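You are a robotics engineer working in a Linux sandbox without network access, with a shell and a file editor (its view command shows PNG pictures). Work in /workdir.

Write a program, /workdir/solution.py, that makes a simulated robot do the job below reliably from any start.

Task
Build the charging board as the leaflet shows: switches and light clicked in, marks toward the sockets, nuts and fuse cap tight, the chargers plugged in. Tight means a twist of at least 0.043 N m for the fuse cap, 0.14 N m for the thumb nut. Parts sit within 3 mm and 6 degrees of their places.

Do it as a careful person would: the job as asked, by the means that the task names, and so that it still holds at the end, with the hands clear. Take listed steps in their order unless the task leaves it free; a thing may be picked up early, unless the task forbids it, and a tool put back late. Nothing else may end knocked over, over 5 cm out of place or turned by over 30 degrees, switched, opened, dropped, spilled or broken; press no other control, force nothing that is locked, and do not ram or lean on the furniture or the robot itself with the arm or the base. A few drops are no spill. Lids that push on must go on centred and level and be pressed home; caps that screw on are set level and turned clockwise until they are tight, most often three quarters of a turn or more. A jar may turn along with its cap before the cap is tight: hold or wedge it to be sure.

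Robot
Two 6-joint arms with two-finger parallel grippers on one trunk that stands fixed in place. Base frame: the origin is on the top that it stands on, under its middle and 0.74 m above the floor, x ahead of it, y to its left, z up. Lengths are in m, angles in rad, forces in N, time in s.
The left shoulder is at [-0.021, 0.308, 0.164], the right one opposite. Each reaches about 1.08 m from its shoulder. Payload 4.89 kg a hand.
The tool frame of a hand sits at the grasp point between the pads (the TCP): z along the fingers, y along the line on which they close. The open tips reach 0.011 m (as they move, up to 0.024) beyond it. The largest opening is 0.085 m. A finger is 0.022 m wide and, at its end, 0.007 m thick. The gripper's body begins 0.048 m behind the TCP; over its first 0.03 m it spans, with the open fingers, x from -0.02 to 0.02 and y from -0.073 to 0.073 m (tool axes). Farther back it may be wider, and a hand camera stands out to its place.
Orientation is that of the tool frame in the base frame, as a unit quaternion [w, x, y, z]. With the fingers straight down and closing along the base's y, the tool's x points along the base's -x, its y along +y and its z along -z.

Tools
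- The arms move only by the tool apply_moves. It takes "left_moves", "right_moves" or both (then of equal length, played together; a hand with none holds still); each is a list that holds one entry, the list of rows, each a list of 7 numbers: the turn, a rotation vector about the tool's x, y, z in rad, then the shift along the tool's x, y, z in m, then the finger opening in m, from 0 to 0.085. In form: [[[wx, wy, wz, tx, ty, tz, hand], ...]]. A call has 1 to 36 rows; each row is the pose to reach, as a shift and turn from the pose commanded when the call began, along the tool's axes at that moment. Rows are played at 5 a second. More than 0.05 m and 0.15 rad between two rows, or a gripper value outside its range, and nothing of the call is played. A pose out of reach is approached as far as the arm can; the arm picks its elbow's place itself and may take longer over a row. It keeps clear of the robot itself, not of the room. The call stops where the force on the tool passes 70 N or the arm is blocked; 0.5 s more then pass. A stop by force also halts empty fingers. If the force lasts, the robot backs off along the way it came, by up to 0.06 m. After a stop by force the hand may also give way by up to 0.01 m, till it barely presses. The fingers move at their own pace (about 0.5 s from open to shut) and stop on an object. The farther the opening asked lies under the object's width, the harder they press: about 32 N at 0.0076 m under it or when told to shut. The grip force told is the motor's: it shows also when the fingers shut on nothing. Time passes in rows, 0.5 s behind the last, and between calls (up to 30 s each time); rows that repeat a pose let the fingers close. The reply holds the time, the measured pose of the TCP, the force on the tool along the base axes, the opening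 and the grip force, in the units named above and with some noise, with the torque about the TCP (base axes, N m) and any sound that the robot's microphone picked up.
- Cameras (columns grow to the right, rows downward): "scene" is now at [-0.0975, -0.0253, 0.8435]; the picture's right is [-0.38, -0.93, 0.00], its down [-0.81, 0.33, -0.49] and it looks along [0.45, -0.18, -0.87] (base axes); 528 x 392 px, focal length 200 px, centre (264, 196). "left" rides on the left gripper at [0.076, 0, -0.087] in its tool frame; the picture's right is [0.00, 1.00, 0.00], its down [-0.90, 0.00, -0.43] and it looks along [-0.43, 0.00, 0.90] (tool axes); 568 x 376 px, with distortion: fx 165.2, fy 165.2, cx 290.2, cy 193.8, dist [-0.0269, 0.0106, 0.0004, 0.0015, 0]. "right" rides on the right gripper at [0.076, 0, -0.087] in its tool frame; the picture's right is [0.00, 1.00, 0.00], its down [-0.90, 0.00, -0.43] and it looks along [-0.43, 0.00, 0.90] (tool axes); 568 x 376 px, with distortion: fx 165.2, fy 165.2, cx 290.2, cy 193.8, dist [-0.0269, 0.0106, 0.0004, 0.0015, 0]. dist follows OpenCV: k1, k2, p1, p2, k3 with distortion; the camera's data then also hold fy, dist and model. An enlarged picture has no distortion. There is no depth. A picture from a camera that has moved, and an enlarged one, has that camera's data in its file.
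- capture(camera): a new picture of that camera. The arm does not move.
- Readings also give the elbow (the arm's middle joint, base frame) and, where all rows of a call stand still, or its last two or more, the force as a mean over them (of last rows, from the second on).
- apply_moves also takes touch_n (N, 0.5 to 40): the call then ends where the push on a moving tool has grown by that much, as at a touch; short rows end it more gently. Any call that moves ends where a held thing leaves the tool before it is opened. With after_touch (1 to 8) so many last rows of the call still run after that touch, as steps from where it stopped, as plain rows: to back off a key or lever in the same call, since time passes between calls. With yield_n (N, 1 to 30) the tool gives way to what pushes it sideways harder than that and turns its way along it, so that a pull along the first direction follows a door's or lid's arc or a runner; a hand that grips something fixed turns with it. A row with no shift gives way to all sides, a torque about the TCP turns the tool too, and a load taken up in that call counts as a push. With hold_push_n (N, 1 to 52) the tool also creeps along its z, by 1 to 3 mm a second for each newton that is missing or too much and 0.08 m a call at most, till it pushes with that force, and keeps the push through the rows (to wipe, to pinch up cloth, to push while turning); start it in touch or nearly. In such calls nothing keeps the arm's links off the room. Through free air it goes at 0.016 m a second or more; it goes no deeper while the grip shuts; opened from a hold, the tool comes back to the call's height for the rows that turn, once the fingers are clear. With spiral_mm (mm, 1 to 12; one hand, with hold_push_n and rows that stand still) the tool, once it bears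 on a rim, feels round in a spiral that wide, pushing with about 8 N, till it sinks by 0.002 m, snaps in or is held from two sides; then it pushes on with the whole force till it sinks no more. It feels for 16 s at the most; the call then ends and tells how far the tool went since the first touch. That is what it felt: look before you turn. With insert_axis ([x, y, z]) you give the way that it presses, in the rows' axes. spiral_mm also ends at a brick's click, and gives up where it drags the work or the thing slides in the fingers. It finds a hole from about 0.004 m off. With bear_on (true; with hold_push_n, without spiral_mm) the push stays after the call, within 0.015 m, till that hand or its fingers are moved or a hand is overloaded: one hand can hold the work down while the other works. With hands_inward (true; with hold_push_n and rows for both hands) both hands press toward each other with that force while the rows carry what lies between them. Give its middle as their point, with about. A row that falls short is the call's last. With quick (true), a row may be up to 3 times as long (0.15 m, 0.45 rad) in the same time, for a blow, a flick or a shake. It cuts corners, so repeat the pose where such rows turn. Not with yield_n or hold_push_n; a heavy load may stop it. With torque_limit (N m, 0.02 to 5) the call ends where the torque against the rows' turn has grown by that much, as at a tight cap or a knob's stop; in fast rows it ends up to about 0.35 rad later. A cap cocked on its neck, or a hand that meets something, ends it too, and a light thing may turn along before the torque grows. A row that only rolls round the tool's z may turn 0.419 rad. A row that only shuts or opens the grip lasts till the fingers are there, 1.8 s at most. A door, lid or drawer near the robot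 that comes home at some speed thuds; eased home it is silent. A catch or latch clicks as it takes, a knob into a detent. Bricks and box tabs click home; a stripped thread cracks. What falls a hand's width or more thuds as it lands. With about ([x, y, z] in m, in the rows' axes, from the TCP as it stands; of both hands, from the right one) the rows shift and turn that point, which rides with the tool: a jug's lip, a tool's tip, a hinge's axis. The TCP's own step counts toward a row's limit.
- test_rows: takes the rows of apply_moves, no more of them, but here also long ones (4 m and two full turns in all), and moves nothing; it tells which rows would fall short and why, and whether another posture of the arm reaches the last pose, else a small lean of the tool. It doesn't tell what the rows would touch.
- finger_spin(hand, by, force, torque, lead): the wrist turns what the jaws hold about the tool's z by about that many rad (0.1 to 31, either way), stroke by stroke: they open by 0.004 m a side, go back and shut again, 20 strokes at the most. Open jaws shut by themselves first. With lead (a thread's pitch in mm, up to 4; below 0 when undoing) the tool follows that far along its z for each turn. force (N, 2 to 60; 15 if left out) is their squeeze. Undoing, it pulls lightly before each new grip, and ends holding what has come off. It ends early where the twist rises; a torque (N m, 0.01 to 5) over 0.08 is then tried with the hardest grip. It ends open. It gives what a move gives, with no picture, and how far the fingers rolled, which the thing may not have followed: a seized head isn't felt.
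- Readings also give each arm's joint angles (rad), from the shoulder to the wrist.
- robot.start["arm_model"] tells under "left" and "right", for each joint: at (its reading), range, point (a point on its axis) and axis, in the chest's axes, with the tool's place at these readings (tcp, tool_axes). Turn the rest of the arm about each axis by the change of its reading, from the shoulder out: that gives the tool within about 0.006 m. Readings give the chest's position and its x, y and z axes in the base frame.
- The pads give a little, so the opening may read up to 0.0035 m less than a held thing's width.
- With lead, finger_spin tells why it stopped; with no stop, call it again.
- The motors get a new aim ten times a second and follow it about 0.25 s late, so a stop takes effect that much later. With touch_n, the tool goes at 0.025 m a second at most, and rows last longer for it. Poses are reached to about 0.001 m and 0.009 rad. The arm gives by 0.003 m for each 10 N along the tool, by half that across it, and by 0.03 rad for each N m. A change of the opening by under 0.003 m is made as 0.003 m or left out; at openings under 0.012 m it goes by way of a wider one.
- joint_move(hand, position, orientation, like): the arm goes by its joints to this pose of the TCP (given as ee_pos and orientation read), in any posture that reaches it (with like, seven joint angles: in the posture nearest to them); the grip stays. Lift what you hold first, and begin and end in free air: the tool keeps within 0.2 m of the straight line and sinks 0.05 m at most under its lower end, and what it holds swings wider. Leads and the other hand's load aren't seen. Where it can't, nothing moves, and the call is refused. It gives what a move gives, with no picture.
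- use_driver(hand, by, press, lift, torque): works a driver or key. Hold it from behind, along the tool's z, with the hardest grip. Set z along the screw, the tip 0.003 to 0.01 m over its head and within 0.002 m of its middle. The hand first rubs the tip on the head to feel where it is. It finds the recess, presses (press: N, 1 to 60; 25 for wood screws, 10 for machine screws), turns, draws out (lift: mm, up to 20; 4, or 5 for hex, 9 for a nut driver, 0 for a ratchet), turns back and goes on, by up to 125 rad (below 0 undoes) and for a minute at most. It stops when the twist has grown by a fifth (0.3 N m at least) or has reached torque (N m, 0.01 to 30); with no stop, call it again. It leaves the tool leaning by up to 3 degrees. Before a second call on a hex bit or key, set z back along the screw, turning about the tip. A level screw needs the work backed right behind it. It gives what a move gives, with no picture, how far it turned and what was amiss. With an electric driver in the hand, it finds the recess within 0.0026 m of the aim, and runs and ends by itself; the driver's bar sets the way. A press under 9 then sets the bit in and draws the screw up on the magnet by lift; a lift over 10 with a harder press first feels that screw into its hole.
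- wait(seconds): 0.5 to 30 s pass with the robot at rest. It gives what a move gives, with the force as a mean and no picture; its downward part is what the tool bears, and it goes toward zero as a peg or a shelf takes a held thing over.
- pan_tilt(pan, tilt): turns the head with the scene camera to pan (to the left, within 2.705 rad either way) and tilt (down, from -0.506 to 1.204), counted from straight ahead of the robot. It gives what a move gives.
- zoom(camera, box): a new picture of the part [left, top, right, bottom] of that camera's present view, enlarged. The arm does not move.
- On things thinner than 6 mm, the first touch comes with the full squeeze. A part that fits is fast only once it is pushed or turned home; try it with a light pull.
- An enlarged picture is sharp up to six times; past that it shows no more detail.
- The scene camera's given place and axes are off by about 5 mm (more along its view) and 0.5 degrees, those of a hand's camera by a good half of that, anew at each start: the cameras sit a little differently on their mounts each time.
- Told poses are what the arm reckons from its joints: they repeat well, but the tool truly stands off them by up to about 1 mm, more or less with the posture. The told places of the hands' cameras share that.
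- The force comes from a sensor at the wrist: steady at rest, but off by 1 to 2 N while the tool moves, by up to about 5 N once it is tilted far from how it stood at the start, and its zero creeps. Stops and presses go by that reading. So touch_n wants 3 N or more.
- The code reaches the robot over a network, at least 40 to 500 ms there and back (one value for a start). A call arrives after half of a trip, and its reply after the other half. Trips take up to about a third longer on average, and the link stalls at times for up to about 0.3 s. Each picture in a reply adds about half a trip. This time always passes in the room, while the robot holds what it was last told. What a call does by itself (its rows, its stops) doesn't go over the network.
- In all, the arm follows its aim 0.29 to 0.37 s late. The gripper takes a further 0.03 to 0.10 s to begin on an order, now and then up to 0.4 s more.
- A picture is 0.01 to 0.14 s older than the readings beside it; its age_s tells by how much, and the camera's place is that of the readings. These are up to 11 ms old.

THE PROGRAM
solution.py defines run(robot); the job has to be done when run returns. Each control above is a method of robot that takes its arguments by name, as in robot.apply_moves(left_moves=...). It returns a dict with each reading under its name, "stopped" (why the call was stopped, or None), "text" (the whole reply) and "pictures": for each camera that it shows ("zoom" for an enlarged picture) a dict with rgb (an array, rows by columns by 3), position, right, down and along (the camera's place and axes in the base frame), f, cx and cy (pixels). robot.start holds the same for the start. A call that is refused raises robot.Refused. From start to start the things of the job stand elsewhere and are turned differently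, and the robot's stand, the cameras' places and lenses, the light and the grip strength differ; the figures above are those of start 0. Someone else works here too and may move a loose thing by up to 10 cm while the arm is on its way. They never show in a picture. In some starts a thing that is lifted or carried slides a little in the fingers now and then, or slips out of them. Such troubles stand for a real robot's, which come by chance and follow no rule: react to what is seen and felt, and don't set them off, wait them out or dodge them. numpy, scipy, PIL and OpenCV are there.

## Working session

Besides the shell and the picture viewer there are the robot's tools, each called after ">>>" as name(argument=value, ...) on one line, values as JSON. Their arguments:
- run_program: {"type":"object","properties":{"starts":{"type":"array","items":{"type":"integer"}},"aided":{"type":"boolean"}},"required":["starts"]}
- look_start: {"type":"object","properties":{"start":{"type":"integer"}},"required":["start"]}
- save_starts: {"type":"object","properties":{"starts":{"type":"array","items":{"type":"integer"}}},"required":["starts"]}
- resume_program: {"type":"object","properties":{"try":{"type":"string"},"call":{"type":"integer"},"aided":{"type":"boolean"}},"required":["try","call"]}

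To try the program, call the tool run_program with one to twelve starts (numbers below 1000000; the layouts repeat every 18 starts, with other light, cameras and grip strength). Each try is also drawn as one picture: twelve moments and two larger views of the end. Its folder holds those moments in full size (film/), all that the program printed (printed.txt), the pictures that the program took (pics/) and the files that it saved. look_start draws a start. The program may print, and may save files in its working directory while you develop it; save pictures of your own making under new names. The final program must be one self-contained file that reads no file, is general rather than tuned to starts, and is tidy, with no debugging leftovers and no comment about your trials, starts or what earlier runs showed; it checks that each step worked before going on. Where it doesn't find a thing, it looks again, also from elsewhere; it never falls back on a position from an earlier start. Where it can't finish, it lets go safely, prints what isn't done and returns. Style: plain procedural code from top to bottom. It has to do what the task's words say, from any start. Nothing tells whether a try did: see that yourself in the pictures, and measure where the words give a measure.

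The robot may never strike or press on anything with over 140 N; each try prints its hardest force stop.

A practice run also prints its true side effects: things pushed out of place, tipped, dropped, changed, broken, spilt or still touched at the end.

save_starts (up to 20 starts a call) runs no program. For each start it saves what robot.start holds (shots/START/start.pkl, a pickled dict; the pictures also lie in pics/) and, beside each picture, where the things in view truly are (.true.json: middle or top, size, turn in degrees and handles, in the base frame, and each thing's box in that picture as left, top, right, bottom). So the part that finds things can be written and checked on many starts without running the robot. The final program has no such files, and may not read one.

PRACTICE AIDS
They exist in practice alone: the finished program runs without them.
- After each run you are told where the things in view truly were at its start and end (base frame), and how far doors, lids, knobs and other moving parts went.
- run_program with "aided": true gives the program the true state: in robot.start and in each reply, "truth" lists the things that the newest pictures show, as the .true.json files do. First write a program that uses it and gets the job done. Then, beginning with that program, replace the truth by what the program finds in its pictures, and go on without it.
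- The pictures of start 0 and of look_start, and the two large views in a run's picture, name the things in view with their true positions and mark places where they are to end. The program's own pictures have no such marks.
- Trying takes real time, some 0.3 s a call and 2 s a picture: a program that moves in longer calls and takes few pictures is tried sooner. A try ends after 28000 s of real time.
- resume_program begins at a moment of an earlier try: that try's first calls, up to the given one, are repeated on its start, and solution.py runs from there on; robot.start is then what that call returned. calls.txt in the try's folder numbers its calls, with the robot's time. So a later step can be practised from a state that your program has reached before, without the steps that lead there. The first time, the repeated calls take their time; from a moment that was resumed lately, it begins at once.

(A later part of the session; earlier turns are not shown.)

```bash
cd /workdir && cat src/50_vision.py
```

```text
# ---------------------------------------------------------------- pictures

POLE = [(np.array([a]), np.array([b]), radius) for a, b, radius in (
    ((0, 0, 0.01), (0, 0, 0.04), 0.056), ((-0.105, 0, 0.097), (0.045, 0, 0.097), 0.033), ((-0.015, 0, 0.1), (-0.14, 0, 0.7), 0.025))]


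def told_view(raw):
    """The camera's pose as the robot tells it."""
    axes = np.stack([raw["right"], raw["down"], raw["along"]], axis=1)
    return pose(raw["position"], Rotation.from_matrix(axes).as_matrix())


def view(picture):
    """The camera's true pose, as far as it is known."""
    return picture["told"] @ state["mount"][picture["camera"]]


def project(picture, points):
    """Pixel places of points."""
    v = carry(inverse(view(picture)), points)
    return v[..., :2] / np.maximum(v[..., 2:], 1e-3) * picture["f"] + picture["centre"]


def unproject(picture, pixels, height=0.0):
    """The points at that height that these pixels show."""
    T = view(picture)
    flat = (np.asarray(pixels) - picture["centre"]) / picture["f"]
    rays = flat @ T[:3, :2].T + T[:3, 2]
    return T[:3, 3] + rays * (height - T[2, 3]) / np.minimum(rays[..., 2:], -0.02)


def robot_depth(picture):
    """For each pixel, how far off it shows the robot itself; far where it does not."""
    balls = [link_balls(POLE)[0]] + [np.column_stack([drum(60, y, (120, 18)), np.full(24, 0.024)]) for y in (-420, 420)]
    for hand in HANDS:
        balls += [link_balls(arm(hand, posture(hand))[1])[0] + (0, 0, 0, 0.012),
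                  placed(tool(hand)[None], hand_balls(gap(hand)))[0] + (0, 0, 0, 0.0007 if hand == picture["camera"] else 0.012)]
    balls = np.vstack(balls)
    v = carry(inverse(view(picture)), balls[:, :3])
    reach = np.linalg.norm(v, axis=1)
    depth = np.full(picture["rgb"].shape[:2], 9, np.float32)
    for k in np.argsort(-reach):
        if v[k, 2] > balls[k, 3] + 0.002:
            axis = v[k] / reach[k]
            across = np.cross(axis, EY) / np.linalg.norm(np.cross(axis, EY))
            ring = drum(0, 0, (2000 * balls[k, 3] * reach[k] / np.sqrt(reach[k] ** 2 - balls[k, 3] ** 2), 0))
            rim = carry(view(picture), v[k] + ring[:, :2] @ [across, np.cross(axis, across)])
            cv2.fillConvexPoly(depth, np.clip(project(picture, rim), -9999, 9999).round().astype(np.int32), float(reach[k]))
    return depth


def prepare(camera, raw):
    """A camera's picture with what the matching needs."""
    picture = {"camera": camera, "told": told_view(raw), "rgb": raw["rgb"], "f": raw["f"],
               "centre": np.array([raw["cx"], raw["cy"]]) - 0.5,
               "root": cv2.GaussianBlur(np.sqrt(raw["rgb"].astype(np.float32)), (0, 0), 0.9)}
    picture["robot"] = robot_depth(picture)
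    return picture


def take(hand, points):
    """A picture from a hand's camera, enlarged to show these points."""
    raw = state["robot"].start["pictures"][hand]
    size = np.array(raw["rgb"].shape[1::-1])
    v = carry(inverse(tool(hand) @ state["eye"][hand]), points)
    flat = np.clip(v[:, :2] / np.maximum(v[:, 2:], 0.01), -2, 2)
    pixels = flat * (1 + raw["dist"][0] * np.minimum(np.sum(flat ** 2, axis=1, keepdims=True), 1)) * raw["f"] + (raw["cx"], raw["cy"])
    pixels = np.clip(pixels, 0, size)
    half = size / 2 * np.clip(np.max((np.ptp(pixels, axis=0) + 8) / size), 1 / 6, 0.9)
    middle = np.clip((pixels.min(0) + pixels.max(0)) / 2, half, size - half)
    box = np.concatenate([middle - half, middle + half]).round().astype(int).tolist()
    raw = call("zoom", camera=hand, box=box)["pictures"]["zoom"]
    note_tool(hand, told_view(raw) @ inverse(state["eye"][hand]))
    return prepare(hand, raw)


def middle_of(thing):
    return carry(thing["T"], MODELS[thing["kind"]]["middle"])


def outline(thing, margin=0.0):
    """Points round a thing."""
    points = carry(thing["T"], MODELS[thing["kind"]]["hull"])
    return (points[:, None] + margin * np.array([EX, -EX, EY, -EY])).reshape(-1, 3) if margin else points


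def meet(thing, eye, ways):
    """For rays from eye along these ways: how far off each first meets the thing, and the colour there."""
    model, local, rays = MODELS[thing["kind"]], carry(inverse(thing["T"]), eye), ways @ thing["T"][:3, :3]
    distances, colours = np.full(len(ways), np.inf), np.full(len(ways), GREY)
    for planes, colour, (middle, radius) in zip(model["planes"], model["colours"], model["bounds"]):
        near = np.flatnonzero((middle - local) @ (middle - local) - (rays @ (middle - local)) ** 2 < radius ** 2)
        if not len(near):
            continue
        heights = planes[:, :3] @ local + planes[:, 3]
        closing = -(planes[:, :3] / np.where(np.abs(heights) < 1e-9, 1e-9, heights)[:, None]) @ rays[near].T
        enter, leave = closing[heights > 0].min(0, initial=1e9), closing[heights <= 0].max(0, initial=1e-9)
        hit = (enter > leave) & (enter * np.minimum(distances[near], 1e6) > 1)
        near = near[hit]
        distances[near], colours[near] = 1 / enter[hit], colour
        if colour == BLACK and hit.any():
            faces = planes[heights > 0][closing[heights > 0][:, hit].argmin(0), :3]
            colours[near[faces @ thing["T"][2, :3] > 0.95]] = GLOSS
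        if colour == WINDOW:
            through = local[2] + rays[near, 2] / leave[hit] < FILM * MM
            distances[near], colours[near] = np.where(through, 1e3, 1 / leave[hit]), np.where(through, WINDOW, WALL)
    return distances, colours


def cast(things, eye, targets):
    """For rays from eye through targets: where each first meets a thing, as a share of the way, and the colour there."""
    nearest, colours = np.full(len(targets), np.inf), np.full(len(targets), GREY)
    reach = np.linalg.norm(targets - eye, axis=1)
    ways = (targets - eye) / reach[:, None]
    for thing in things:
        towards = middle_of(thing) - eye
        aimed = np.flatnonzero(towards @ towards - np.maximum(ways @ towards, 0) ** 2 < MODELS[thing["kind"]]["radius"] ** 2)
        if len(aimed):
            distances, seen = meet(thing, eye, ways[aimed])
            first = distances < nearest[aimed]
            nearest[aimed[first]], colours[aimed[first]] = distances[first], seen[first]
    return nearest / reach, colours


# ---------------------------------------------------------------- fitting things to the edges in pictures

def parts_on(thing):
    return [part for part in state["things"] if part.get("on") is thing]


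def visible_edges(picture, thing, others, most=600):
    """The edge samples in view of a thing and of what is fitted to it.

    Gives points and tangents in the thing's frame, and the colour step that is due across each.
    """
    pieces = []
    for part in [thing] + parts_on(thing):
        points, tangents, step = own_edges(picture, part, others, most if part is thing or part["kind"] in LARGE else most // 6)
        frame = inverse(thing["T"]) @ part["T"]
        pieces.append((carry(frame, points), tangents @ frame[:3, :3].T, step))
    return [np.vstack(piece) for piece in zip(*pieces)]


def own_edges(picture, thing, others, most):
    eye, T = view(picture)[:3, 3], thing["T"]
    edges = MODELS[thing["kind"]]["edges"]
    front = [np.sum((edges[:, :3] - carry(inverse(T), eye)) * edges[:, k:k + 3], axis=1) < 0 for k in (6, 9)]
    edges = edges[(front[0] != front[1]) | (front[0] & (edges[:, 12] > 0))]
    pixels = project(picture, carry(T, edges[:, :3])).round().astype(int)
    inside = np.all((pixels > 4) & (pixels < np.array(picture["rgb"].shape[1::-1]) - 5), axis=1)
    edges, pixels = edges[inside], pixels[inside]
    edges = edges[picture["robot"][pixels[:, 1], pixels[:, 0]] > np.linalg.norm(carry(T, edges[:, :3]) - eye, axis=1)]
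    edges = edges[np.linspace(0, len(edges) - 1, min(most, len(edges))).astype(int)]
    points = carry(T, edges[:, :3])
    across = np.cross(points - eye, edges[:, 3:6] @ T[:3, :3].T)
    reach, lengths = np.linalg.norm(points - eye, axis=1), np.linalg.norm(across, axis=1)
    across *= (np.maximum(0.4 * MM, 0.8 * reach / picture["f"]) / np.maximum(lengths, 1e-9))[:, None]
    others = [o for o in others if o is not thing]
    depth, colours = (a.reshape(3, -1) for a in cast([thing] + others, eye, np.vstack([points, points + across, points - across])))
    beside = cast(others, eye, np.vstack([points + 3 * across, points - 3 * across]))[0].reshape(2, -1).min(0)
    keep = ((1 - depth[0]) * reach < 0.6 * MM) & ((1 - beside) * reach < 4 * MM) & (lengths > 0.25 * reach)
    step = np.sqrt(PALETTE[colours[1]]) - np.sqrt(PALETTE[colours[2]])
    return edges[keep, :3], edges[keep, 3:6], step[keep]


def find_edges(picture, T, edges, reach):
    """For each edge sample: its normal in the picture, the offset along it to the best edge within reach pixels, and its strength."""
    points, tangents, step = edges
    pixels = project(picture, carry(T, points))
    along = project(picture, carry(T, points + 1e-4 * tangents)) - pixels
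    normals = along[:, ::-1] * (-1, 1) / np.maximum(np.linalg.norm(along, axis=1, keepdims=True), 1e-9)
    offsets = np.arange(-reach - 1, reach + 1.01, 0.5)
    spots = (pixels + offsets[:, None, None] * normals).astype(np.float32)
    profile = cv2.remap(picture["root"], spots[..., 0], spots[..., 1], cv2.INTER_LINEAR, borderMode=cv2.BORDER_REPLICATE)
    change, size = profile[2:] - profile[:-2], np.linalg.norm(step, axis=1)
    signed, plain = np.sum(change * step, axis=2) / np.maximum(size, 1e-6), np.linalg.norm(change, axis=2)
    strength = np.where(size > 1.5, np.maximum(signed, 0.3 * plain), 0.6 * plain)
    peak = (strength[1:-1] >= strength[:-2]) & (strength[1:-1] > strength[2:])
    merit = np.sqrt(strength[1:-1]) * peak * np.exp(-(offsets[2:-2, None] / reach) ** 2)
    best, n = merit.argmax(0) + 1, np.arange(len(pixels))
    a, b, c = strength[best - 1, n], strength[best, n], strength[best + 1, n]
    fine = np.clip(0.25 * (a - c) / np.minimum(a - 2 * b + c, -1e-9), -0.25, 0.25)
    return normals, offsets[best + 1] + fine, b * (merit.max(0) > 0)


def edge_terms(picture, thing, edges, reach):
    """The offsets to the picture's edges, their weights, and how they answer to a shift and turn of the thing."""
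    normals, offsets, strength = find_edges(picture, thing["T"], edges, reach)
    T, points = view(picture), carry(thing["T"], edges[0])
    v = carry(inverse(T), points)
    slope = np.column_stack([normals, -np.sum(normals * v[:, :2], axis=1) / v[:, 2]]) * picture["f"] / v[:, 2:] @ T[:3, :3].T
    weights = np.minimum(strength / 0.35, 1) * (strength > 0.06) / (1 + (offsets / (0.25 * reach)) ** 2) ** 2 / 4
    of_thing = np.hstack([slope, np.cross(points - thing["T"][:3, 3], slope)])
    of_camera = -np.hstack([slope @ T[:3, :3], np.cross(points - T[:3, 3], slope) @ T[:3, :3]])
    return offsets, weights, of_thing, of_camera


def flat(slide=0.01, swing=0.2):
    """The freedom of a thing that rests on a level top: each row is a likely shift and turn."""
    return np.diag([slide, slide, 0, 0, 0, swing])[[0, 1, 5]]


def fit(pictures, loose, error, others, mount=0.0):
    """Move things, given as (thing, freedom), till their edges lie on those of the pictures.

    They may be off by error to begin with. With mount, the pictures' camera is set right too.
    """
    bounds = np.cumsum([6 + 3 * len(pictures)] + [len(freedom) for _, freedom in loose])
    total = np.zeros(bounds[-1])
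    play_of_mount, wobble = mount * np.array([1, 1, 1, 2, 2, 2]), 0.1 * mount
    for turn_ in range(9):
        normal, pull = np.eye(len(total)), -total
        if turn_ % 3 == 0:
            edges = [[visible_edges(picture, thing, others) for thing, _ in loose] for picture in pictures]
        for i, picture in enumerate(pictures):
            for k, (thing, freedom) in enumerate(loose):
                if len(edges[i][k][0]) < 6:
                    continue
                scale = picture["f"] / np.linalg.norm(thing["T"][:3, 3] - view(picture)[:3, 3])
                reach = np.ceil(np.clip(1.5 * error * scale * 0.65 ** turn_, 2, 40))
                offsets, weights, of_thing, of_camera = edge_terms(picture, thing, edges[i][k], reach)
                terms = np.hstack([of_camera * play_of_mount, of_camera[:, :3] * wobble, of_thing @ freedom.T])
                which = np.r_[:6, 6 + 3 * i:9 + 3 * i, bounds[k]:bounds[k + 1]]
                normal[np.ix_(which, which)] += terms.T @ (terms * weights[:, None])
                pull[which] += terms.T @ (weights * offsets)
        change = np.linalg.solve(normal, pull)
        total += change
        poses = [nudged(thing["T"], change[bounds[k]:bounds[k + 1]] @ freedom) for k, (thing, freedom) in enumerate(loose)]
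        for (thing, _), T in zip(loose, poses):
            place(thing, T)
        if mount:
            camera = pictures[0]["camera"]
            state["mount"][camera] = state["mount"][camera] @ nudged(np.eye(4), change[:6] * play_of_mount)
            for i, picture in enumerate(pictures):
                picture["told"] = picture["told"] @ pose(change[6 + 3 * i:9 + 3 * i] * wobble)


def scan(picture, thing, freedom, step, others):
    """Of all poses within the freedom of a thing, about step apart, the one whose edges the picture shows best."""
    points, tangents, due = visible_edges(picture, thing, others, 400)
    clear = np.linalg.norm(due, axis=1) > 2.5
    if clear.sum() < 12:
        return thing["T"]
    across = np.cross(points - carry(inverse(thing["T"]), view(picture)[:3, 3]), tangents)
    across *= 0.7 * step / np.linalg.norm(across, axis=1, keepdims=True)
    sides = np.stack([points + across, points - across])[:, clear] @ thing["T"][:3, :3].T
    counts = (np.linalg.norm(freedom * np.repeat([1, MODELS[thing["kind"]]["radius"]], 3), axis=1) / step).astype(int)
    changes = np.stack(np.meshgrid(*(np.arange(-n, n + 1) / max(n, 1) for n in counts)), axis=-1).reshape(-1, len(counts)) @ freedom
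    scores = []
    for batch in np.array_split(changes, len(changes) // 1000 + 1):
        turns, places = Rotation.from_rotvec(batch[:, 3:]).as_matrix(), thing["T"][:3, 3] + batch[:, None, :3]
        a, b = (pixels_at(picture["root"], project(picture, side @ turns.transpose(0, 2, 1) + places)) for side in sides)
        scores += list(np.clip(np.sum((a - b) * due[clear], axis=2) / np.sum(due[clear] ** 2, axis=1), -0.1, 0.3).mean(1))
    return nudged(thing["T"], changes[np.argmax(scores)])


def in_view(picture, thing):
    """The share of a thing that the picture shows."""
    points = outline(thing)
    depth = pixels_at(picture["robot"], project(picture, points)[None])[0]
    return np.mean(depth > np.linalg.norm(points - view(picture)[:3, 3], axis=1))


def support(picture, thing, others):
    """The share of a thing's clear edges that the picture bears out; zero if too few are in view."""
    edges = visible_edges(picture, thing, others)
    clear = np.linalg.norm(edges[2], axis=1) > 2.5
    if clear.sum() < 12:
        return 0.0
    scale = picture["f"] / np.linalg.norm(thing["T"][:3, 3] - view(picture)[:3, 3])
    allowed = max(1.0, max(0.6 * MM, 0.007 * MODELS[thing["kind"]]["radius"]) * scale)
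    _, offsets, strength = find_edges(picture, thing["T"], [part[clear] for part in edges], np.ceil(2 * allowed))
    return np.mean((np.abs(offsets) < allowed) & (strength > 0.2))


def place(thing, T):
    """Give a thing a new pose; what is fitted to it goes along."""
    for part in parts_on(thing):
        place(part, T @ inverse(thing["T"]) @ part["T"])
    thing["T"] = T
    for hand, held in state["held"].items():
        if held is thing:
            thing["grip"] = inverse(tool(hand)) @ T
```

```bash
cd /workdir && cat src/55_finding.py src/60_survey.py
```

```text
# ---------------------------------------------------------------- finding things by their colours

def tones(rgb, grey):
    """Lightness, warmth and greenness of colours, counted from the table's grey."""
    r, g, b = np.moveaxis(np.log((np.asarray(rgb, np.float32) + 12) / (np.asarray(grey, np.float32) + 12)), -1, 0)
    return np.stack([(r + g + b) / 3, (r - b) / 2, g - (r + b) / 2], axis=-1)


def pixels_at(image, pixels, outside=0):
    pixels = pixels.astype(np.float32)
    return cv2.remap(image, pixels[..., 0], pixels[..., 1], cv2.INTER_LINEAR, borderValue=outside)


def grid(columns, rows):
    return np.stack(np.meshgrid(columns, rows), axis=-1)


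def expected(picture, things, pixels):
    """The colours that these things would give the pixels, and the heights at which they would."""
    eye = view(picture)[:3, 3]
    share, colours = cast(things, eye, unproject(picture, pixels.reshape(-1, 2)))
    return colours.reshape(pixels.shape[:-1]), eye[2] * (1 - np.minimum(share, 1)).reshape(pixels.shape[:-1])


def even_out(picture):
    """Give a picture its tones, freed of the light's strength and colour."""
    height, width = picture["rgb"].shape[:2]
    pixels = grid(np.arange(4, width, 8), np.arange(4, height, 8))
    colours = expected(picture, state["things"], pixels)[0]
    greys = np.log((pixels_at(cv2.blur(picture["rgb"].astype(np.float32), (5, 5)), pixels) + 12) / (PALETTE[colours] + 12))
    usable = (pixels_at(picture["robot"], pixels) > 8.9) & (inside_table(unproject(picture, pixels)) > 0)
    trust = usable * np.select([colours == GREY, colours == WHITE, colours == BROWN], [1, 0.1, 0.03]) + 1e-6
    x, y = np.moveaxis(pixels / width - 0.5, -1, 0)
    terms = np.stack([1 + 0 * x, x, y, x * x, x * y, y * y], axis=-1)
    field = np.median(greys[trust >= np.sort(trust, axis=None)[-150]], axis=0)
    for tolerance in (0.3, 0.2, 0.15):
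        weighted = terms * (trust / (1 + np.sum(((greys - field) / tolerance) ** 2, axis=2)) ** 3)[..., None]
        stiffness = np.diag([0, 1, 1, 1, 1, 1]) * (0.001 * weighted[..., 0].sum() + 0.2)
        field = terms @ np.linalg.solve(np.tensordot(weighted, terms, ((0, 1), (0, 1))) + stiffness, np.tensordot(weighted, greys, ((0, 1), (0, 1))))
    picture["tones"] = tones(picture["rgb"], cv2.resize(np.exp(field) * (PALETTE[GREY] + 12) - 12, (width, height)))


def likeness(seen, close):
    """How well tones answer to each colour of the palette, from 0 down to -4.

    Close to the hand, its shade may darken them more, and black may glint.
    """
    hues, light = tones(PALETTE, PALETTE[GREY])[:, 1:], seen[..., :1]
    darkest, lightest = DARKEST - 0.3 * close, LIGHTEST + 0.4 * close * (np.arange(len(PALETTE)) == BLACK)
    off = (seen[..., None, 1:] - hues) / (0.03 + 0.25 * np.abs(hues) + 0.03 * np.clip(-light, 0, 2)[..., None])
    return -np.minimum(np.maximum(darkest - light, 0) / 0.28 + (np.maximum(light - lightest, 0) / 0.17) ** 2
                       + np.sum(off ** 2, axis=-1) / 2, 4)


def gains(picture, pixels, step, things, height):
    """At each of these pixels, step apart: how much better each colour would explain it than the things do.

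    Also the height at which the things show there, which is infinite where the robot hides the view.
    What is sought is at most of this height.
    """
    if "tones" not in picture:
        even_out(picture)
    fits = likeness(pixels_at(cv2.blur(picture["tones"], (int(step) | 1,) * 2), pixels), picture["camera"] != "scene")
    colours, heights = expected(picture, things, pixels)
    gain = fits - np.take_along_axis(fits, colours[..., None], axis=2)
    gain *= np.where((colours != GREY)[..., None] & (gain > 0), 0.4, 1)
    over_table = np.maximum(inside_table(unproject(picture, pixels)), inside_table(unproject(picture, pixels, height))) > -0.01
    heights[pixels_at(picture["robot"], pixels) < 8.9] = np.inf
    return (np.where(over_table[..., None], gain, -0.5) * (heights < height + 0.02)[..., None]).astype(np.float32), heights


def grain(image, faint):
    """The direction of an image's edges, as vectors of twice the angle; about one long where the step is over faint."""
    gx, gy = (cv2.Sobel(image, cv2.CV_32F, *order) / 8 for order in ((1, 0), (0, 1)))
    field = np.stack([np.sum(gx * gx - gy * gy, axis=2), np.sum(2 * gx * gy, axis=2)], axis=-1)
    return field / (np.linalg.norm(field, axis=2, keepdims=True) + faint ** 2)


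def sharp_edges(picture, pixels, step):
    """The grain of the picture at these pixels, step apart, without the soft edges of shadows."""
    if "grain" not in picture:
        root = picture["root"]
        picture["grain"] = grain(root, 0.2) * np.linalg.norm(grain(root - cv2.GaussianBlur(root, (0, 0), 2), 0.15), axis=2, keepdims=True)
    field = pixels_at(cv2.blur(picture["grain"], (int(2 * step) | 1,) * 2), pixels) * max(step, 1.5) * 0.8
    return np.float32(field / np.maximum(np.linalg.norm(field, axis=2, keepdims=True), 1))


def slid_to(picture, thing, pixel):
    """The thing slid on its level till its middle shows at the pixel."""
    middle = middle_of(thing)
    return dict(thing, T=shift(*unproject(picture, pixel, middle[2]) - middle) @ thing["T"])


def odds(thing):
    """How likely it is for a thing to rest as it does."""
    kind, up, raised_up = thing["kind"], thing["T"][2, :3], outline(thing)[:, 2].min() > 0.005
    if up[2] > 0.5:
        return (1 if raised_up else 0.4) if kind in CHARGERS else (0.6 if raised_up else 1)
    if up[2] < -0.5:
        return 0.3
    return (1 if kind in LYING and (kind in ROUND or up[0] > 0.5) else 0.7) * (0.6 if raised_up else 1)


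def locate(picture, pixel, guesses, span, others, cells=14):
    """The guesses, each slid to where it explains the picture best within span of the pixel; the best comes first.

    A guess's score grows with its gain, its area and the edges that it meets; its fill is the mean gain,
    and seen the share of it that is in view.
    """
    guesses = [slid_to(picture, guess, pixel) for guess in guesses]
    scale = picture["f"] / np.linalg.norm(middle_of(guesses[0]) - view(picture)[:3, 3])
    extents = [np.abs(project(picture, outline(guess)) - pixel).max() for guess in guesses]
    step = max(max(extents) / cells, 1.0)
    play_ = int(span * scale / step + 0.5)
    steps = np.arange(-cells - play_, cells + play_ + 1) * step
    pixels = pixel + grid(steps, steps)
    top = max(outline(guess)[:, 2].max() for guess in guesses)
    gain, fronts = gains(picture, pixels, step, others, top)
    seen = fronts < top + 0.02
    edges = sharp_edges(picture, pixels, step) * seen[..., None]
    results = []
    for guess, extent in zip(guesses, extents):
        spare = max(cells - int(extent / step) - 1, 0)
        wide, narrow = (slice(k, len(steps) - k) for k in (spare, spare + play_))
        colours, heights = expected(picture, [guess], pixels[narrow, narrow])
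        scores = np.zeros((2 * play_ + 1,) * 2, np.float32)
        for colour in set(np.unique(colours)) - {GREY}:
            scores += cv2.matchTemplate(gain[wide, wide, colour], np.float32(colours == colour), cv2.TM_CCORR)
        due = grain(np.sqrt(PALETTE[colours]), 0.5)
        met = cv2.matchTemplate(edges[wide, wide], due, cv2.TM_CCORR)
        owed = cv2.matchTemplate(np.float32(seen[wide, wide]), np.linalg.norm(due, axis=2), cv2.TM_CCORR)
        sharpness = np.maximum(met, 1) ** 2 / (owed + 5)
        row, column = np.unravel_index((np.maximum(scores, 0) * sharpness).argmax(), scores.shape)
        window = np.s_[spare + row:spare + row + len(colours), spare + column:spare + column + len(colours)]
        shown = (colours != GREY) & (heights > fronts[window] - 0.004)
        total = np.take_along_axis(gain[window], colours[..., None], axis=2)[shown].sum()
        results.append(dict(slid_to(picture, guess, pixel + (np.array([column, row]) - play_) * step),
                            score=max(total + 0.3 * shown.sum(), 0) * sharpness[row, column] * (step / scale) ** 3 * odds(guess),
                            fill=total / max(shown.sum(), 1), seen=shown.sum() / max(np.sum(colours != GREY), 1)))
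    return sorted(results, key=lambda result: -result["score"])


def rested(kind, T, top=0.0):
    """The pose T lowered or raised till the thing rests at the height top."""
    return raised(T, top + FEET * (kind == "base") - carry(T, MODELS[kind]["hull"])[:, 2].min())


def guesses_for(kind, top=0.0):
    """The ways in which such a thing may rest on a top of this height."""
    lies = [np.eye(4), spin(EY, PI), spin(EY, -PI / 2), spin(EX, PI / 2), spin(EY, PI / 2), spin(EX, -PI / 2)]
    lies = lies[:(0 if top else 1) if kind in FURNITURE else 3 if kind in ROUND else 6 if kind in CHARGERS else 4]
    lies = [rested(kind, T, top) for T in lies]
    if kind in CHARGERS:
        lies[0] = shift(0, 0, top) if top == RACK_TOP else rested(kind, spin(EX, 0.2), top)
    yaws = np.linspace(0, 2 * PI, 48 if kind in LARGE else 16, endpoint=False)
    return [{"kind": kind, "T": spin(EZ, yaw) @ T} for T in lies for yaw in (yaws[:1] if kind in ROUND and abs(T[2, 2]) > 0.9 else yaws)]


def twins(thing):
    """The poses in which a thing would show about the same outline."""
    kind, T = thing["kind"], thing["T"]
    if kind in ROUND:
        turns = [np.eye(4), spin(EY, PI)]
    else:
        quarters = (0,) if kind in ("leaflet", "rack", "stand") else (0, 2) if kind in LARGE + ("small switch",) else range(4)
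        turns = [spin(EZ, k * PI / 2) for k in quarters]
    about, lowest = pose(MODELS[kind]["boxes"][0][0][:3, 3] if kind in CHARGERS else MODELS[kind]["middle"]), outline(thing)[:, 2].min()
    lowest -= FEET * (kind == "base")
    poses = [T @ about @ change for change in turns]
    if kind in ("base", "cover"):
        poses = [P @ shift(x, 0, 0) for P in poses for x in (0, -0.06, 0.06)]
    if kind in CHARGERS and abs(T[2, 2]) < 0.5:
        poses = [nudged(P, (0, 0, 0, 0, 0, k * PI / 2)) for P in poses for k in range(4)]
    return [rested(kind, P @ inverse(about), lowest) for P in poses]


def pin_down(picture, guesses, error, others):
    """Fit each guess to the picture's edges, and give the one that the picture bears out best."""
    results = []
    for guess in guesses:
        guess = dict(guess)
        fit([picture], [(guess, flat())], error, others)
        guess.update(locate(picture, project(picture, middle_of(guess)), [guess], 0, others, 30)[0], support=support(picture, guess, others))
        results.append(guess)
    return max(results, key=lambda result: result["score"] * (result["support"] ** 3 + 0.001))


def identify(picture, pixel, guesses, span, others, likely=()):
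    """What lies at the pixel, and how, if it is one of the guesses or one of the likely things as it is; else None."""
    short = {}
    for found in locate(picture, pixel, guesses, span, others):
        if found["fill"] > 0.3 and found["seen"] > 0.25:
            short.setdefault((found["kind"], round(found["T"][2, 2]), round(found["T"][2, 3] / 0.015)), found)
    finer = list(likely)
    for found in list(short.values())[:4]:
        near = [dict(found, T=nudged(found["T"], (0, 0, 0, 0, 0, yaw))) for yaw in np.linspace(-0.2, 0.2, 7)]
        finer.append(locate(picture, project(picture, middle_of(found)), near, 0.15 * MODELS[found["kind"]]["radius"], others, 20)[0])
    if not finer:
        return None
    found = pin_down(picture, finer, 0.08 * MODELS[finer[0]["kind"]]["radius"] + 0.001, others)
    alike = [locate(picture, project(picture, middle_of(twin)), [twin], 0.005, others, 20)[0]
             for twin in (dict(found, T=T) for T in twins(found))]
    found = pin_down(picture, [found] + sorted(alike, key=lambda twin: -twin["score"])[:4], 0.002, others)
    inside = placed(found["T"][None], load_balls(found["kind"], np.eye(4)))
    roomy = box_gaps(inside, boxes_of(others) + MAST)[0] > -0.008 and inside_table(middle_of(found)) > 0.01
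    needed = (0.85 if picture["camera"] == "scene" else 0.95) - 0.3 * found["seen"] + 0.4 * max(0.6 - found["fill"], 0)
    return found if roomy and found["support"] > needed else None


def of_kind(kind):
    return [thing for thing in state["things"] if thing["kind"] == kind]


def forget(thing):
    state["things"] = [o for o in all_but(thing) if o.get("on") is not thing]


def discover(picture, kinds, tries):
    """Explain what is new in the picture by such things of these kinds as are missing."""
    size = max(MODELS[kind]["radius"] for kind in kinds)
    step = max(size / 16 * picture["f"] / view(picture)[2, 3], 2)
    pixels = grid(*(np.arange(0, n, step) for n in picture["rgb"].shape[1::-1]))
    fresh = np.ones(pixels.shape[:2], np.uint8)
    gain = None
    while tries:
        missing = [kind for kind in kinds if len(of_kind(kind)) < COUNTS[kind]]
        if not missing:
            return
        if gain is None:
            gain = gains(picture, pixels, step, state["things"], max(MODELS[kind]["hull"][:, 2].max() for kind in kinds))[0]
        colours = [colour for kind in missing for colour in MODELS[kind]["colours"][:1 if kind in LARGE else None]]
        news = cv2.GaussianBlur(gain[..., colours].max(2, initial=0), (0, 0), 5 if kinds[0] in LARGE else 2) * fresh
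        row, column = np.unravel_index(news.argmax(), news.shape)
        if news.max() < 0.5:
            return
        pixel = pixels[row, column]
        guesses = [guess for top in tops_at(picture, pixel) for kind in missing for guess in guesses_for(kind, top)]
        found = identify(picture, pixel, guesses, 0.7 * size, state["things"])
        if found:
            state["things"].append(found)
            gain = None
        else:
            patches = cv2.connectedComponents(np.uint8(news > 0.6 * news.max()))[1]
            fresh[cv2.dilate(np.uint8(patches == patches[row, column]), np.ones((7, 7))) > 0] = 0
            tries -= 1


def tops_at(picture, pixel):
    """The heights of the tops on which something may rest that shows at this pixel."""
    covered = any("on" in cover for cover in of_kind("cover"))
    tops = [0.0]
    for kind, top in (("base", BASE_TOP + COVER_TOP * covered), ("rack", RACK_TOP), ("cover", COVER_TOP)):
        for thing in of_kind(kind):
            point = carry(inverse(thing["T"]), unproject(picture, pixel, top + 0.015))
            if "on" not in thing and np.all(np.abs(point[:2]) < MODELS[kind]["hull"][:, :2].max(0) + 0.015):
                tops.append(top)
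    return tops


# ---------------------------------------------------------------- the table, seen from above

def find_table(picture):
    """Note the outline of the grey top that the robot stands on, and the wall where there is one."""
    ground = np.stack(np.meshgrid(np.arange(-0.8, 1.4, 0.005), np.arange(-1.3, 1.3, 0.005), 0.0), axis=-1)[:, :, 0]
    pixels = project(picture, ground)
    seen = pixels_at(picture["robot"], pixels) > 8.9
    colours = pixels_at(cv2.GaussianBlur(picture["rgb"].astype(np.float32), (0, 0), 1.2), pixels)
    near = seen & (np.linalg.norm(ground, axis=2) < 0.25)
    light, warmth, green = np.moveaxis(tones(colours, np.median(colours[near], axis=0)), -1, 0)
    even = cv2.morphologyEx(light, cv2.MORPH_GRADIENT, np.ones((5, 5))) < 0.15
    grey = even & seen & (np.abs(warmth) < 0.05) & (np.abs(green) < 0.04) & (np.abs(light) < 0.6)
    grey = cv2.morphologyEx(grey.astype(np.uint8), cv2.MORPH_OPEN, np.ones((7, 7)))
    _, patches, sizes, _ = cv2.connectedComponentsWithStats(grey)
    top = ground[(grey > 0) & (sizes[patches, cv2.CC_STAT_AREA] > 400)]
    wall = ground[even & seen & (green > 0.09) & (np.linalg.norm(ground, axis=2) < 1.4)]
    if len(wall) > 2000:
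        angles, distances = np.radians(np.arange(0, 360, 0.5)), np.arange(0, 1.5, 0.004)
        wrong = [np.searchsorted(np.sort(wall[::5] @ n), distances) - np.searchsorted(np.sort(top[::5] @ n), distances)
                 for n in np.stack([np.cos(angles), np.sin(angles), 0 * angles], axis=1)]
        i, j = np.unravel_index(cv2.GaussianBlur(np.array(wrong, float), (0, 0), 2).argmin(), np.shape(wrong))
        state["room"] = [(spin(EZ, angles[i]) @ shift(distances[j] + 0.5, 0, 0), np.array([0.5, 3, 3]), 0.0)]
        top = top[top @ turn(EZ * angles[i])[:, 0] < distances[j]]
    middle, size, angle = cv2.minAreaRect(top[:, :2].astype(np.float32))
    state["table"] = (shift(*middle, 0) @ spin(EZ, np.radians(angle)), np.array(size) / 2)


def inside_table(points):
    """How far each point lies inside that part of the table which the arms reach."""
    frame, half = state["table"]
    return np.minimum(np.min(half - np.abs(carry(inverse(frame), points)[..., :2]), axis=-1),
                      0.95 - np.hypot(points[..., 0] - FOOT[0], np.abs(points[..., 1]) + FOOT[1]))


def table_spots(step, margin):
    """Points all over the table."""
    spots = np.stack(np.meshgrid(np.arange(-0.3, 1.1, step), np.arange(-1.2, 1.2, step), 0.0), axis=-1).reshape(-1, 3)
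    return spots[inside_table(spots) > margin]


def clear_view(eye):
    """Move the arms to where they hide least of the table from the scene camera."""
    spots = table_spots(0.04, 0.02)
    ways = (spots - eye) / np.linalg.norm(spots - eye, axis=1, keepdims=True)
    worth = np.exp(-np.sum((spots - spots.mean(0)) ** 2, axis=1) / 0.3)
    for hand in HANDS:
        choices = perches(hand)
        balls = link_balls(whole_arm(hand, choices)) - (*eye, 0)
        hidden = np.sum(balls[..., :3] ** 2, axis=2)[..., None] - (balls[..., :3] @ ways.T) ** 2 < (balls[..., 3:] + 0.01) ** 2
        costs = hidden.any(1) @ worth + 0.15 * effort(choices, posture(hand)) ** 2
        any(perch(hand, choices[k]) for k in np.argsort(costs)[:5])


def overview(times=3):
    """The whole table in one fine picture, pieced together from enlarged views of the scene camera."""
    middle = table_spots(0.05, 0).mean(0) - state["eye"]["scene"]
    call("pan_tilt", pan=float(np.arctan2(middle[1], middle[0])), tilt=1.2)
    clear_view(state["eye"]["scene"])
    raw = call("capture", camera="scene")["pictures"]["scene"]
    wide = prepare("scene", raw)
    find_table(wide)
    size = np.array(raw["rgb"].shape[1::-1])
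    spots = table_spots(0.02, 0)
    pixels = np.clip(project(wide, np.vstack([spots, spots + 0.05 * EZ])), 0, size)
    coarse = cv2.resize(raw["rgb"], None, fx=times, fy=times, interpolation=cv2.INTER_CUBIC).astype(np.float32)
    fine, tile = coarse.copy(), size // times
    for top in np.arange(pixels[:, 1].min(), pixels[:, 1].max(), tile[1] - 2):
        band = pixels[(pixels[:, 1] >= top) & (pixels[:, 1] <= top + tile[1]), 0]
        for left in np.arange(band.min(), band.max(), tile[0] - 2):
            corner = np.minimum((left, top), size - tile).astype(int)
            part = call("zoom", camera="scene", box=[*corner.tolist(), *(corner + tile).tolist()])["pictures"]["zoom"]
            scale = times * raw["f"] / part["f"]
            warp = np.array([[scale, 0, times * raw["cx"] - scale * part["cx"]], [0, scale, times * raw["cy"] - scale * part["cy"]]])
            warp[:, 2] += (scale - 1) / 2
            patch_ = cv2.warpAffine(np.dstack([part["rgb"], np.ones(part["rgb"].shape[:2])]).astype(np.float32), warp, tuple(size * times))
            covered = patch_[..., 3] > 0.999
            fine[covered] = patch_[covered, :3] * np.median((coarse[covered] + 1) / (patch_[covered, :3] + 1), axis=0)
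    return prepare("scene", dict(raw, rgb=fine, f=times * raw["f"], cx=times * raw["cx"], cy=times * raw["cy"]))


def find_missing(picture, tries):
    """Add what a wide picture shows of the things that are not known yet."""
    for kind in LARGE:
        picture.pop("tones", None)
        discover(picture, [kind], 3)
    picture.pop("tones", None)
    discover(picture, [kind for kind in COUNTS if kind not in LARGE + ("fuse",)], tries)
    if state["fuse in stand"]:
        for stand in of_kind("stand")[:not of_kind("fuse")]:
            state["things"].append({"kind": "fuse", "T": raised(stand["T"], 0.004), "on": stand})
    else:
        discover(picture, ["fuse"], tries)


def update_from(picture):
    """Bring the list of things up to date with the picture of the whole table."""
    for thing in list(state["things"]):
        if "on" not in thing and thing["kind"] not in ("leaflet", "base") and in_view(picture, thing) > 0.5:
            trial = dict(thing)
            fit([picture], [(trial, flat())], 0.003, all_but(thing))
            if support(picture, trial, all_but(thing)) < 0.5:
                forget(thing)
    find_missing(picture, 14)


def survey():
    """Look over the whole table with the scene camera."""
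    state["overview"] = overview()
    update_from(state["overview"])
    state["cruise"] = CRUISE if of_kind("leaflet") else 0.3


def begin(robot):
    state.update(robot=robot, reply={}, tool={}, eye={}, mount={}, things=[], held={}, room=[], cruise=0.3, adjusted=[], busy=None,
                 barred={hand: [] for hand in HANDS}, lost=[])
    state["fuse in stand"] = True
    note_reply(robot.start)
    for camera, raw in robot.start["pictures"].items():
        state["mount"][camera] = np.eye(4)
        state["eye"][camera] = raw["position"] if camera == "scene" else inverse(tool(camera)) @ told_view(raw)
    state["opening"] = {hand: gap(hand) for hand in HANDS}
    find_table(prepare("scene", robot.start["pictures"]["scene"]))
```

```bash
cd /workdir && cat src/65_looking.py src/70_planning.py
```

```text
# ---------------------------------------------------------------- looking closely

DOWN = spin(EY, PI)


def board():
    return of_kind("base")[0]


def viewpoints(hand, point, distance, leans):
    """Tool poses that point at a place from this distance, and their postures."""
    turns = np.arange(12) * PI / 6
    tools = np.array([pose(point) @ spin(EZ, a) @ spin(EY, lean) @ DOWN @ spin(EZ, b) @ shift(0, 0, -distance)
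                      for lean in leans for a in turns for b in (turns[::3] if lean else [0])])
    gaps = transit_slack(hand, postures(hand, tools), hand_balls(WIDEST), boxes_of(state["things"]), stump(other(hand)))
    return tools[gaps > 0.001], postures(hand, tools[gaps > 0.001])


def reconcile(pictures, top):
    """Shift the board, and the camera on its mount, till the pictures agree on where the board is."""
    camera, terms, offsets = pictures[0]["camera"], [np.diag([0.01, 0.01, 0.3, 0.3, 0.3])], [np.zeros(5)]
    for picture in pictures:
        T = view(picture)
        ray = middle_of(top) - T[:3, 3]
        terms.append(np.hstack([np.eye(2), np.outer(ray[:2] / ray[2], T[2, :3]) - T[:2, :3]]))
        offsets.append((scan(picture, top, flat(0.04, 0.03), 0.003, parts_on(top)) - top["T"])[:2, 3])
    change = np.linalg.lstsq(np.vstack(terms), np.concatenate(offsets), rcond=None)[0]
    place(top, shift(*change[:2], 0) @ top["T"])
    state["mount"][camera] = state["mount"][camera] @ pose(change[2:])
    for error in (0.012, 0.008, 0.004):
        fit(pictures, [(top, flat())], error, state["things"], mount=0.003)


def adjust_camera(hand):
    """Find how a hand's camera truly sits on its mount, from several views of the board."""
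    top, pictures, taken = board(), [], []
    for x, lean in ((-0.12, 0.0), (0.12, 0.45), (0.0, 0.45), (-0.12, 0.45)):
        tools, stances = viewpoints(hand, carry(top["T"], (x, 0, 0.02)), 0.16, (lean, 0.6))
        if len(tools):
            novelty = [min([apart(T, before)[1] for before in taken] + [1.6]) for T in tools]
            taken.append(tools[np.argmin(effort(stances, posture(hand)) - 3 * np.array(novelty) - 3 * (-tools[:, 2, 2] > 0.85))])
            travel(hand, taken[-1])
            pictures.append(take(hand, outline(top, 0.02)))
    if len(pictures) < 2:
        raise RuntimeError(f"the {hand} hand cannot look at the board")
    before = top["T"]
    reconcile(pictures, top)
    if min(support(picture, top, state["things"]) for picture in pictures) < 0.7:
        place(top, before)
        state["mount"][hand] = np.eye(4)
        raise RuntimeError("the views of the board do not agree")
    state["adjusted"].append(hand)
    if len(state["adjusted"]) == 1:
        adjust_scene(top["T"] @ inverse(before))


def adjust_scene(change):
    """Set the scene camera right, and all that it showed, now that the base has been shifted to its true place."""
    picture, base = state["overview"], board()
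    state["mount"]["scene"] = inverse(picture["told"]) @ change @ view(picture)
    rest = [thing for thing in all_but(base) if "on" not in thing]
    for thing in rest:
        place(thing, change @ thing["T"])
    fit([picture], [(base, flat(0, 0))] + [(thing, flat()) for thing in rest if thing["kind"] != "leaflet"], 0.003, state["things"], mount=0.003)


def wide_view(hand):
    return take(hand, carry(tool(hand) @ state["eye"][hand], [(-1, -1, 0.1), (1, 1, 0.1)]))


def follow_up(picture, thing, error):
    """Fit a large thing to a picture, also if it is somewhat more than error off; tells whether the picture bears it out."""
    before = thing["T"]
    for slide, swing in ((0, 0), (0.03, 0.15)):
        if slide:
            place(thing, scan(picture, thing, flat(slide, swing), 0.002, state["things"]))
        fit([picture], [(thing, flat())], error, state["things"])
        if support(picture, thing, state["things"]) > 0.6:
            return True
        place(thing, before)
    return False


def inspect(hand, thing):
    """Look at a loose thing from where the hand is, and note how it truly lies; tells whether it is there."""
    thing = thing.get("on", thing)
    picture = take(hand, outline(thing, 0.04))
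    others = all_but(thing, *parts_on(thing))
    for neighbour in others:
        if "on" not in neighbour and neighbour["kind"] != "leaflet" and in_view(picture, neighbour) > 0.4:
            before = neighbour["T"]
            fit([picture], [(neighbour, flat(0.003, 0.03))], 0.003, state["things"])
            if support(picture, neighbour, state["things"]) < 0.75:
                place(neighbour, before)
    pixel = project(picture, middle_of(thing))
    guesses = [guess for top in tops_at(picture, pixel) for guess in guesses_for(thing["kind"], top)]
    likely = dict(thing, T=scan(picture, thing, flat(0.012, 0.15), 0.002, others))
    found = identify(picture, pixel, guesses, 0.02, others, [likely])
    if found:
        place(thing, found["T"])
    return bool(found)


def loose(kind):
    """The known things of a kind that are not on the board."""
    return [thing for thing in of_kind(kind) if thing.get("on", thing)["kind"] != "base" or kind == "base"]


def go_and_look(point):
    """Bring the nearer hand's camera over a place, and note what is new there."""
    views = [(effort(stance, posture(hand)) + 5 * T[2, 2] + 10 * (hand not in state["adjusted"]), hand, T) for hand in HANDS
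             for T, stance in zip(*viewpoints(hand, point, 0.16, (0, 0.5)))]
    if views:
        _, hand, goal = min(views, key=lambda choice: choice[0])
        state["opening"][hand] = WIDEST
        travel(hand, goal)
        find_missing(wide_view(hand), 6)


def search(kind):
    """Look for a thing: where one was lost, then over the whole table, then closely from place to place."""
    while state["lost"] and not loose(kind):
        go_and_look(state["lost"].pop())
    if not loose(kind):
        survey()
    spots = table_spots(0.16, 0.05)
    hidden = pixels_at(state["overview"]["robot"], project(state["overview"], spots)[None])[0] < 8.9
    middle = np.mean([thing["T"][:3, 3] for thing in state["things"]] or spots, axis=0)
    for point in spots[np.argsort(np.linalg.norm(spots - middle, axis=1) - 0.25 * hidden)][:24]:
        if loose(kind):
            return
        go_and_look(point)
    if not loose(kind):
        raise LookupError(f"no {kind} is to be found")


# ---------------------------------------------------------------- choosing grips
# A move tells the hand, the grip (the thing's pose in the tool frame), the width pinched, the opening before that,
# the tool's pose for picking, and the pose (relative to the carrier, if any) in which the thing is to end.

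# What the fingers pinch to shift a thing (mm): its widths along x and y, and from where to where along its z.
BODY = {"socket": (50, 50, 1, 18), "main switch": (34, 38, 1, 29), "small switch": (22, 38, 1, 29),
        "pilot light": (13.7, 13.7, 1, 31), "thumb nut": (22, 22, 7, 17), "fuse": (5.5, 5.5, 0, 25),
        "fuse cap": (24, 24, 1, 17), "white charger": (42, 44, 4, 30), "black charger": (42, 44, 4, 30)}
# What they pinch to fit it: the widths along x and y, and where the finger tips may end, the best place first.
HEAD = {"socket": (44.1, 44.1, [(0, 0, 20.5)]), "main switch": (34, 38, [(0, 0, 21)]), "small switch": (22, 38, [(0, 0, 21)]),
        "pilot light": (0, 13.7, [(0, 0, 22)]), "cover": (0, 12, [(0, -4.5, 14.3), (25, -4.5, 14.3)]),
        "thumb nut": (0, 22, [(0, 0, 10)]), "fuse": (0, 5.5, [(0, 0, 12)]), "fuse cap": (0, 24, [(0, 0, 7)]),
        **dict.fromkeys(CHARGERS, (42, 44, [(0, 0, 12), (0, 0, 18)]))}
# The pitch (mm) of what is screwed on, and the twist (N m) that it gets.
THREADS = {"thumb nut": (1.0, 0.2), "fuse cap": (2.0, 0.07)}
RELEASE = 0.005
FINGER_ROOM = 0.002


def grip_on(across, toward, tip, width):
    """The grip whose fingers close along across, point toward, and end at tip, all in the thing's frame."""
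    return inverse(pose(tip - toward * tip_reach(width), np.column_stack([np.cross(across, toward), across, toward])))


def same_poses(kind, T):
    """The poses in which a thing cannot be told from how it is; a round one that lies gets a level y axis."""
    if kind not in ROUND:
        return [T]
    if abs(T[2, 2]) > 0.7:
        return [T @ spin(EZ, k * PI / 6) for k in range(12)]
    return [T @ spin(EZ, np.arctan2(T[2, 1], T[2, 0]))]


def hand_room(hand, tools, opening, boxes, wary=0.027):
    """The slack of the hand at each of these poses, and on its way straight down to them."""
    tools, gaps = np.array(tools), np.ones(len(tools))
    for height in (0, 0.04, 0.09):
        left = gaps > 0
        stances = postures(hand, raised(tools[left], height))
        gaps[left] = np.minimum(gaps[left], slack(hand, stances, hand_balls(opening), boxes, stump(other(hand)), FINGER_ROOM, wary))
    return gaps


def discomfort(gaps):
    """What it costs to have only so much slack."""
    return 1000 * np.maximum(0.003 - gaps, 0)


def picks(thing, hand, grip, width, T):
    """The ways in which a hand can take a thing with this grip."""
    tools = np.array([start @ inverse(grip) for start in T])
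    boxes = boxes_of(state["things"] if "real" not in thing else all_but(thing["real"]))
    for play_, penalty in ((0.016, 0), (0.009, 2)):
        gaps = hand_room(hand, tools, width + play_, boxes, 0.017)
        if gaps.max() > 0:
            return [{"hand": hand, "grip": grip, "width": width, "opening": width + play_, "pick": pick,
                     "cost": penalty + discomfort(room) + 0.7 * effort(posture(hand), stance) + 3 * (hand != state["busy"])}
                    for pick, stance, room in zip(tools, postures(hand, tools), gaps) if room > 0]
    return []


def seatings(kind, seat, leans):
    """The hands, grips and seats with which such a thing can be fitted from above, the fingers leaning by one of these angles."""
    *widths, tips = HEAD[kind]
    seats, boxes = np.array(same_poses(kind, seat)), boxes_of(all_but(*loose(kind)))
    results = []
    for hand, lean in product(HANDS, leans):
        for across, width in zip((EX, EY, -EX, -EY), MM * np.array(widths * 2)):
            for tip in tips if width and (kind not in ROUND or across[1] > 0) else ():
                grip = grip_on(across, turn(across * lean) @ -EZ, MM * np.array(tip) + 0.01 * abs(lean) * EZ, width)
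                tools = board()["T"] @ seats @ inverse(grip)
                gaps = hand_room(hand, tools, width + RELEASE, boxes)
                if gaps.max() > 0:
                    results.append((hand, grip, width, seats[gaps > 0], postures(hand, tools[gaps > 0]), discomfort(gaps[gaps > 0])))
                    break
    return results


def final_move(thing, ways):
    """The best move that takes a thing from where it stands to its seat, or None."""
    moves = []
    for hand, grip, width, seats, stances, costs in ways if thing["T"][2, 2] > 0.95 else ():
        for move in picks(thing, hand, grip, width, same_poses(thing["kind"], thing["T"])):
            total = costs + effort(stances, postures(hand, move["pick"])) + 0.5 * np.abs(stances[:, 5]) + 8 * stances[:, 1]
            moves.append(dict(move, final=True, carrier=board(), target=seats[total.argmin()], cost=move["cost"] + total.min()))
    return min(moves, key=lambda move: move["cost"], default=None)


def pinch_point(kind, across, toward, ups, depth):
    """Where the finger tips best end on a thing, and the share of it that they cover.

    The thing rests with each of ups upward, and the fingers keep within depth of its top.
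    """
    wide_x, wide_y, low, high = np.array(BODY[kind]) * MM
    side, half = np.cross(across, EZ), 0.0 if kind in ROUND else (wide_y if across[0] else wide_x) / 2 - 0.002
    face = grid(np.linspace(-half, half, 9), np.linspace(low, high, 15)).reshape(-1, 2) @ [side, EZ]
    tips = grid(np.arange(-0.025, 0.0251, MM), np.arange(low - 0.01, high + 0.01, MM)).reshape(-1, 2) @ [side, EZ]
    edge = np.cross(across, toward)
    for up in ups:
        floor = max((MODELS[kind]["points"][0] @ up).min(), (MODELS[kind]["hull"] @ up).max() - depth)
        tips = tips[tips @ up - 0.011 * abs(edge @ up) > floor + FINGER_ROOM + 0.0006]
    if not len(tips):
        return None, 0.0
    offsets = face - tips[:, None]
    covered = (np.abs(offsets @ edge) < 0.0105) & (offsets @ toward < -0.0005) & (offsets @ toward > -0.026)
    merit = covered.mean(1) - 5 * np.linalg.norm(covered @ face / np.maximum(covered.sum(1), 1)[:, None] - face.mean(0), axis=1)
    return tips[merit.argmax()], covered[merit.argmax()].mean()


def resting_places(thing, rest):
    """Free places where a thing can be set down, turned as rest is: the carrier, if any, and the poses relative to it."""
    kind, real = thing["kind"], thing.get("real", thing)
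    turned = np.array([spin(EZ, k * PI / 8) @ rest for k in range(16)])
    if kind in CHARGERS and rest[2, 2] > 0.9:
        pins = np.vstack(MODELS[kind]["points"][-3:]) @ turned[:, 1, :3].T
        turned[:, 1, 3] = -(pins.max(0) + pins.min(0)) / 2
        carrier, spots = of_kind("rack")[0], np.array([(x, 0, RACK_TOP) for x in np.arange(-0.1, 0.101, 0.02)])
        world, needed = carry(carrier["T"], spots), 0.008
    else:
        turned = np.array([rested(kind, T) for T in turned])
        carrier, spots, needed = None, table_spots(0.04, 0.07), 0.025
        world = spots
    balls = np.column_stack([world + 0.015 * EZ, np.full(len(world), MODELS[kind]["radius"] * 0.85)])
    free = box_gaps(balls[:, None], boxes_of(all_but(real, carrier)) + MAST) > needed
    for point in state["taken"]:
        free &= np.linalg.norm((world - point)[:, :2], axis=1) > 0.05
    return carrier, np.array([pose(spot_) @ T for spot_ in spots[free] for T in turned]).reshape(-1, 4, 4)


def pinches(kind, up, upright):
    """The grips that shift a thing which has this side up: with each its width, how the thing will then lie, and a cost."""
    for across, width in zip((EX, EY, -EX, -EY), MM * np.array(BODY[kind][:2] * 2)):
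        if abs(across @ up) > 0.3 or (kind in ROUND and up[2] > 0.7 and across[1] <= 0):
            continue
        for then in (EZ,) if upright else (EZ, np.cross(across, EZ), np.cross(EZ, across)):
            if then @ up > 0.5:
                styles = [(0, 1), (0.5, 1), (-0.5, 1), (0.8, 1), (-0.8, 1), (0, 0.012)]
            else:
                styles = [(lean, 1) for lean in (0, 0.13, -0.13, 0.26, -0.26) if then @ up > -0.5]
            for lean, depth in styles:
                toward = turn(across * lean) @ -(up + then)
                toward -= across * (across @ toward)
                toward /= np.linalg.norm(toward)
                tip, cover = pinch_point(kind, across, toward, (up, then), depth)
                if cover > 0.14:
                    rest = pose(rotation=np.array([np.cross(across, then), across, then]))
                    yield grip_on(across, toward, tip, width), width, rest, 2 * abs(lean) - 6 * cover


def shifting_moves(thing, goal, upright):
    """Moves that set a thing down elsewhere, if so asked only upright, the best first."""
    starts, boxes = same_poses(thing["kind"], thing["T"]), boxes_of(all_but(thing.get("real", thing)))
    moves = []
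    for (grip, width, rest, cost), hand in product(pinches(thing["kind"], starts[0][2, :3], upright), HANDS):
        for move in sorted(picks(thing, hand, grip, width, starts), key=lambda move: move["cost"])[:1]:
            carrier, targets = resting_places(thing, rest)
            tools = (carrier["T"] if carrier else np.eye(4)) @ targets @ inverse(grip)
            stances = postures(hand, tools)
            to_foot = np.hypot(tools[:, 0, 3] - FOOT[0], np.abs(tools[:, 1, 3]) + FOOT[1])
            costs = (move["cost"] + cost + effort(stances, postures(hand, move["pick"]))
                     + 5 * np.linalg.norm(tools[:, :2, 3] - goal[:2, 3], axis=1) + 60 * np.maximum(0.28 - to_foot, 0))
            order = np.argsort(costs)
            order = order[arm(hand, stances[order])[2]]
            order = order[spread_out(len(order), 150, 10)]
            moves += [dict(move, final=False, carrier=carrier, target=targets[k], cost=costs[k] + discomfort(room))
                      for k, room in zip(order, hand_room(hand, tools[order], width + 0.012, boxes)) if room > 0]
    return sorted(moves, key=lambda move: move["cost"])


def spread_out(length, count, dense):
    """About so many places in a list of this length, the first ones close together."""
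    return np.unique(np.geomspace(dense, length + dense, count, endpoint=False).astype(int) - dense)[:length]


def end_pose(move):
    return move["carrier"]["T"] @ move["target"] if move["carrier"] else move["target"]


def plan(thing, seat):
    """The first move of the shortest way to bring a thing to its seat on the board, or None."""
    def first_move(thing_, stops):
        if not stops:
            return final_move(thing_, ways)
        moves = shifting_moves(thing_, board()["T"] @ seat, stops == 1)
        for k in spread_out(len(moves), 30 if stops == 1 else 6, 1):
            if first_move({"kind": kind, "T": end_pose(moves[k]), "real": thing}, stops - 1):
                return moves[k]
        return None

    kind, ways = thing["kind"], []
    for leans in [(0,)] + [(0.15, -0.15), (0.3, -0.3)] * (kind not in THREADS and kind != "cover"):
        if not ways or (kind == "fuse" and "on" in thing):
            ways = seatings(kind, seat, leans)
            move = final_move(thing, ways)
            if move:
                return move
    return (first_move(thing, 1) or first_move(thing, 2)) if ways and kind in BODY else None
```

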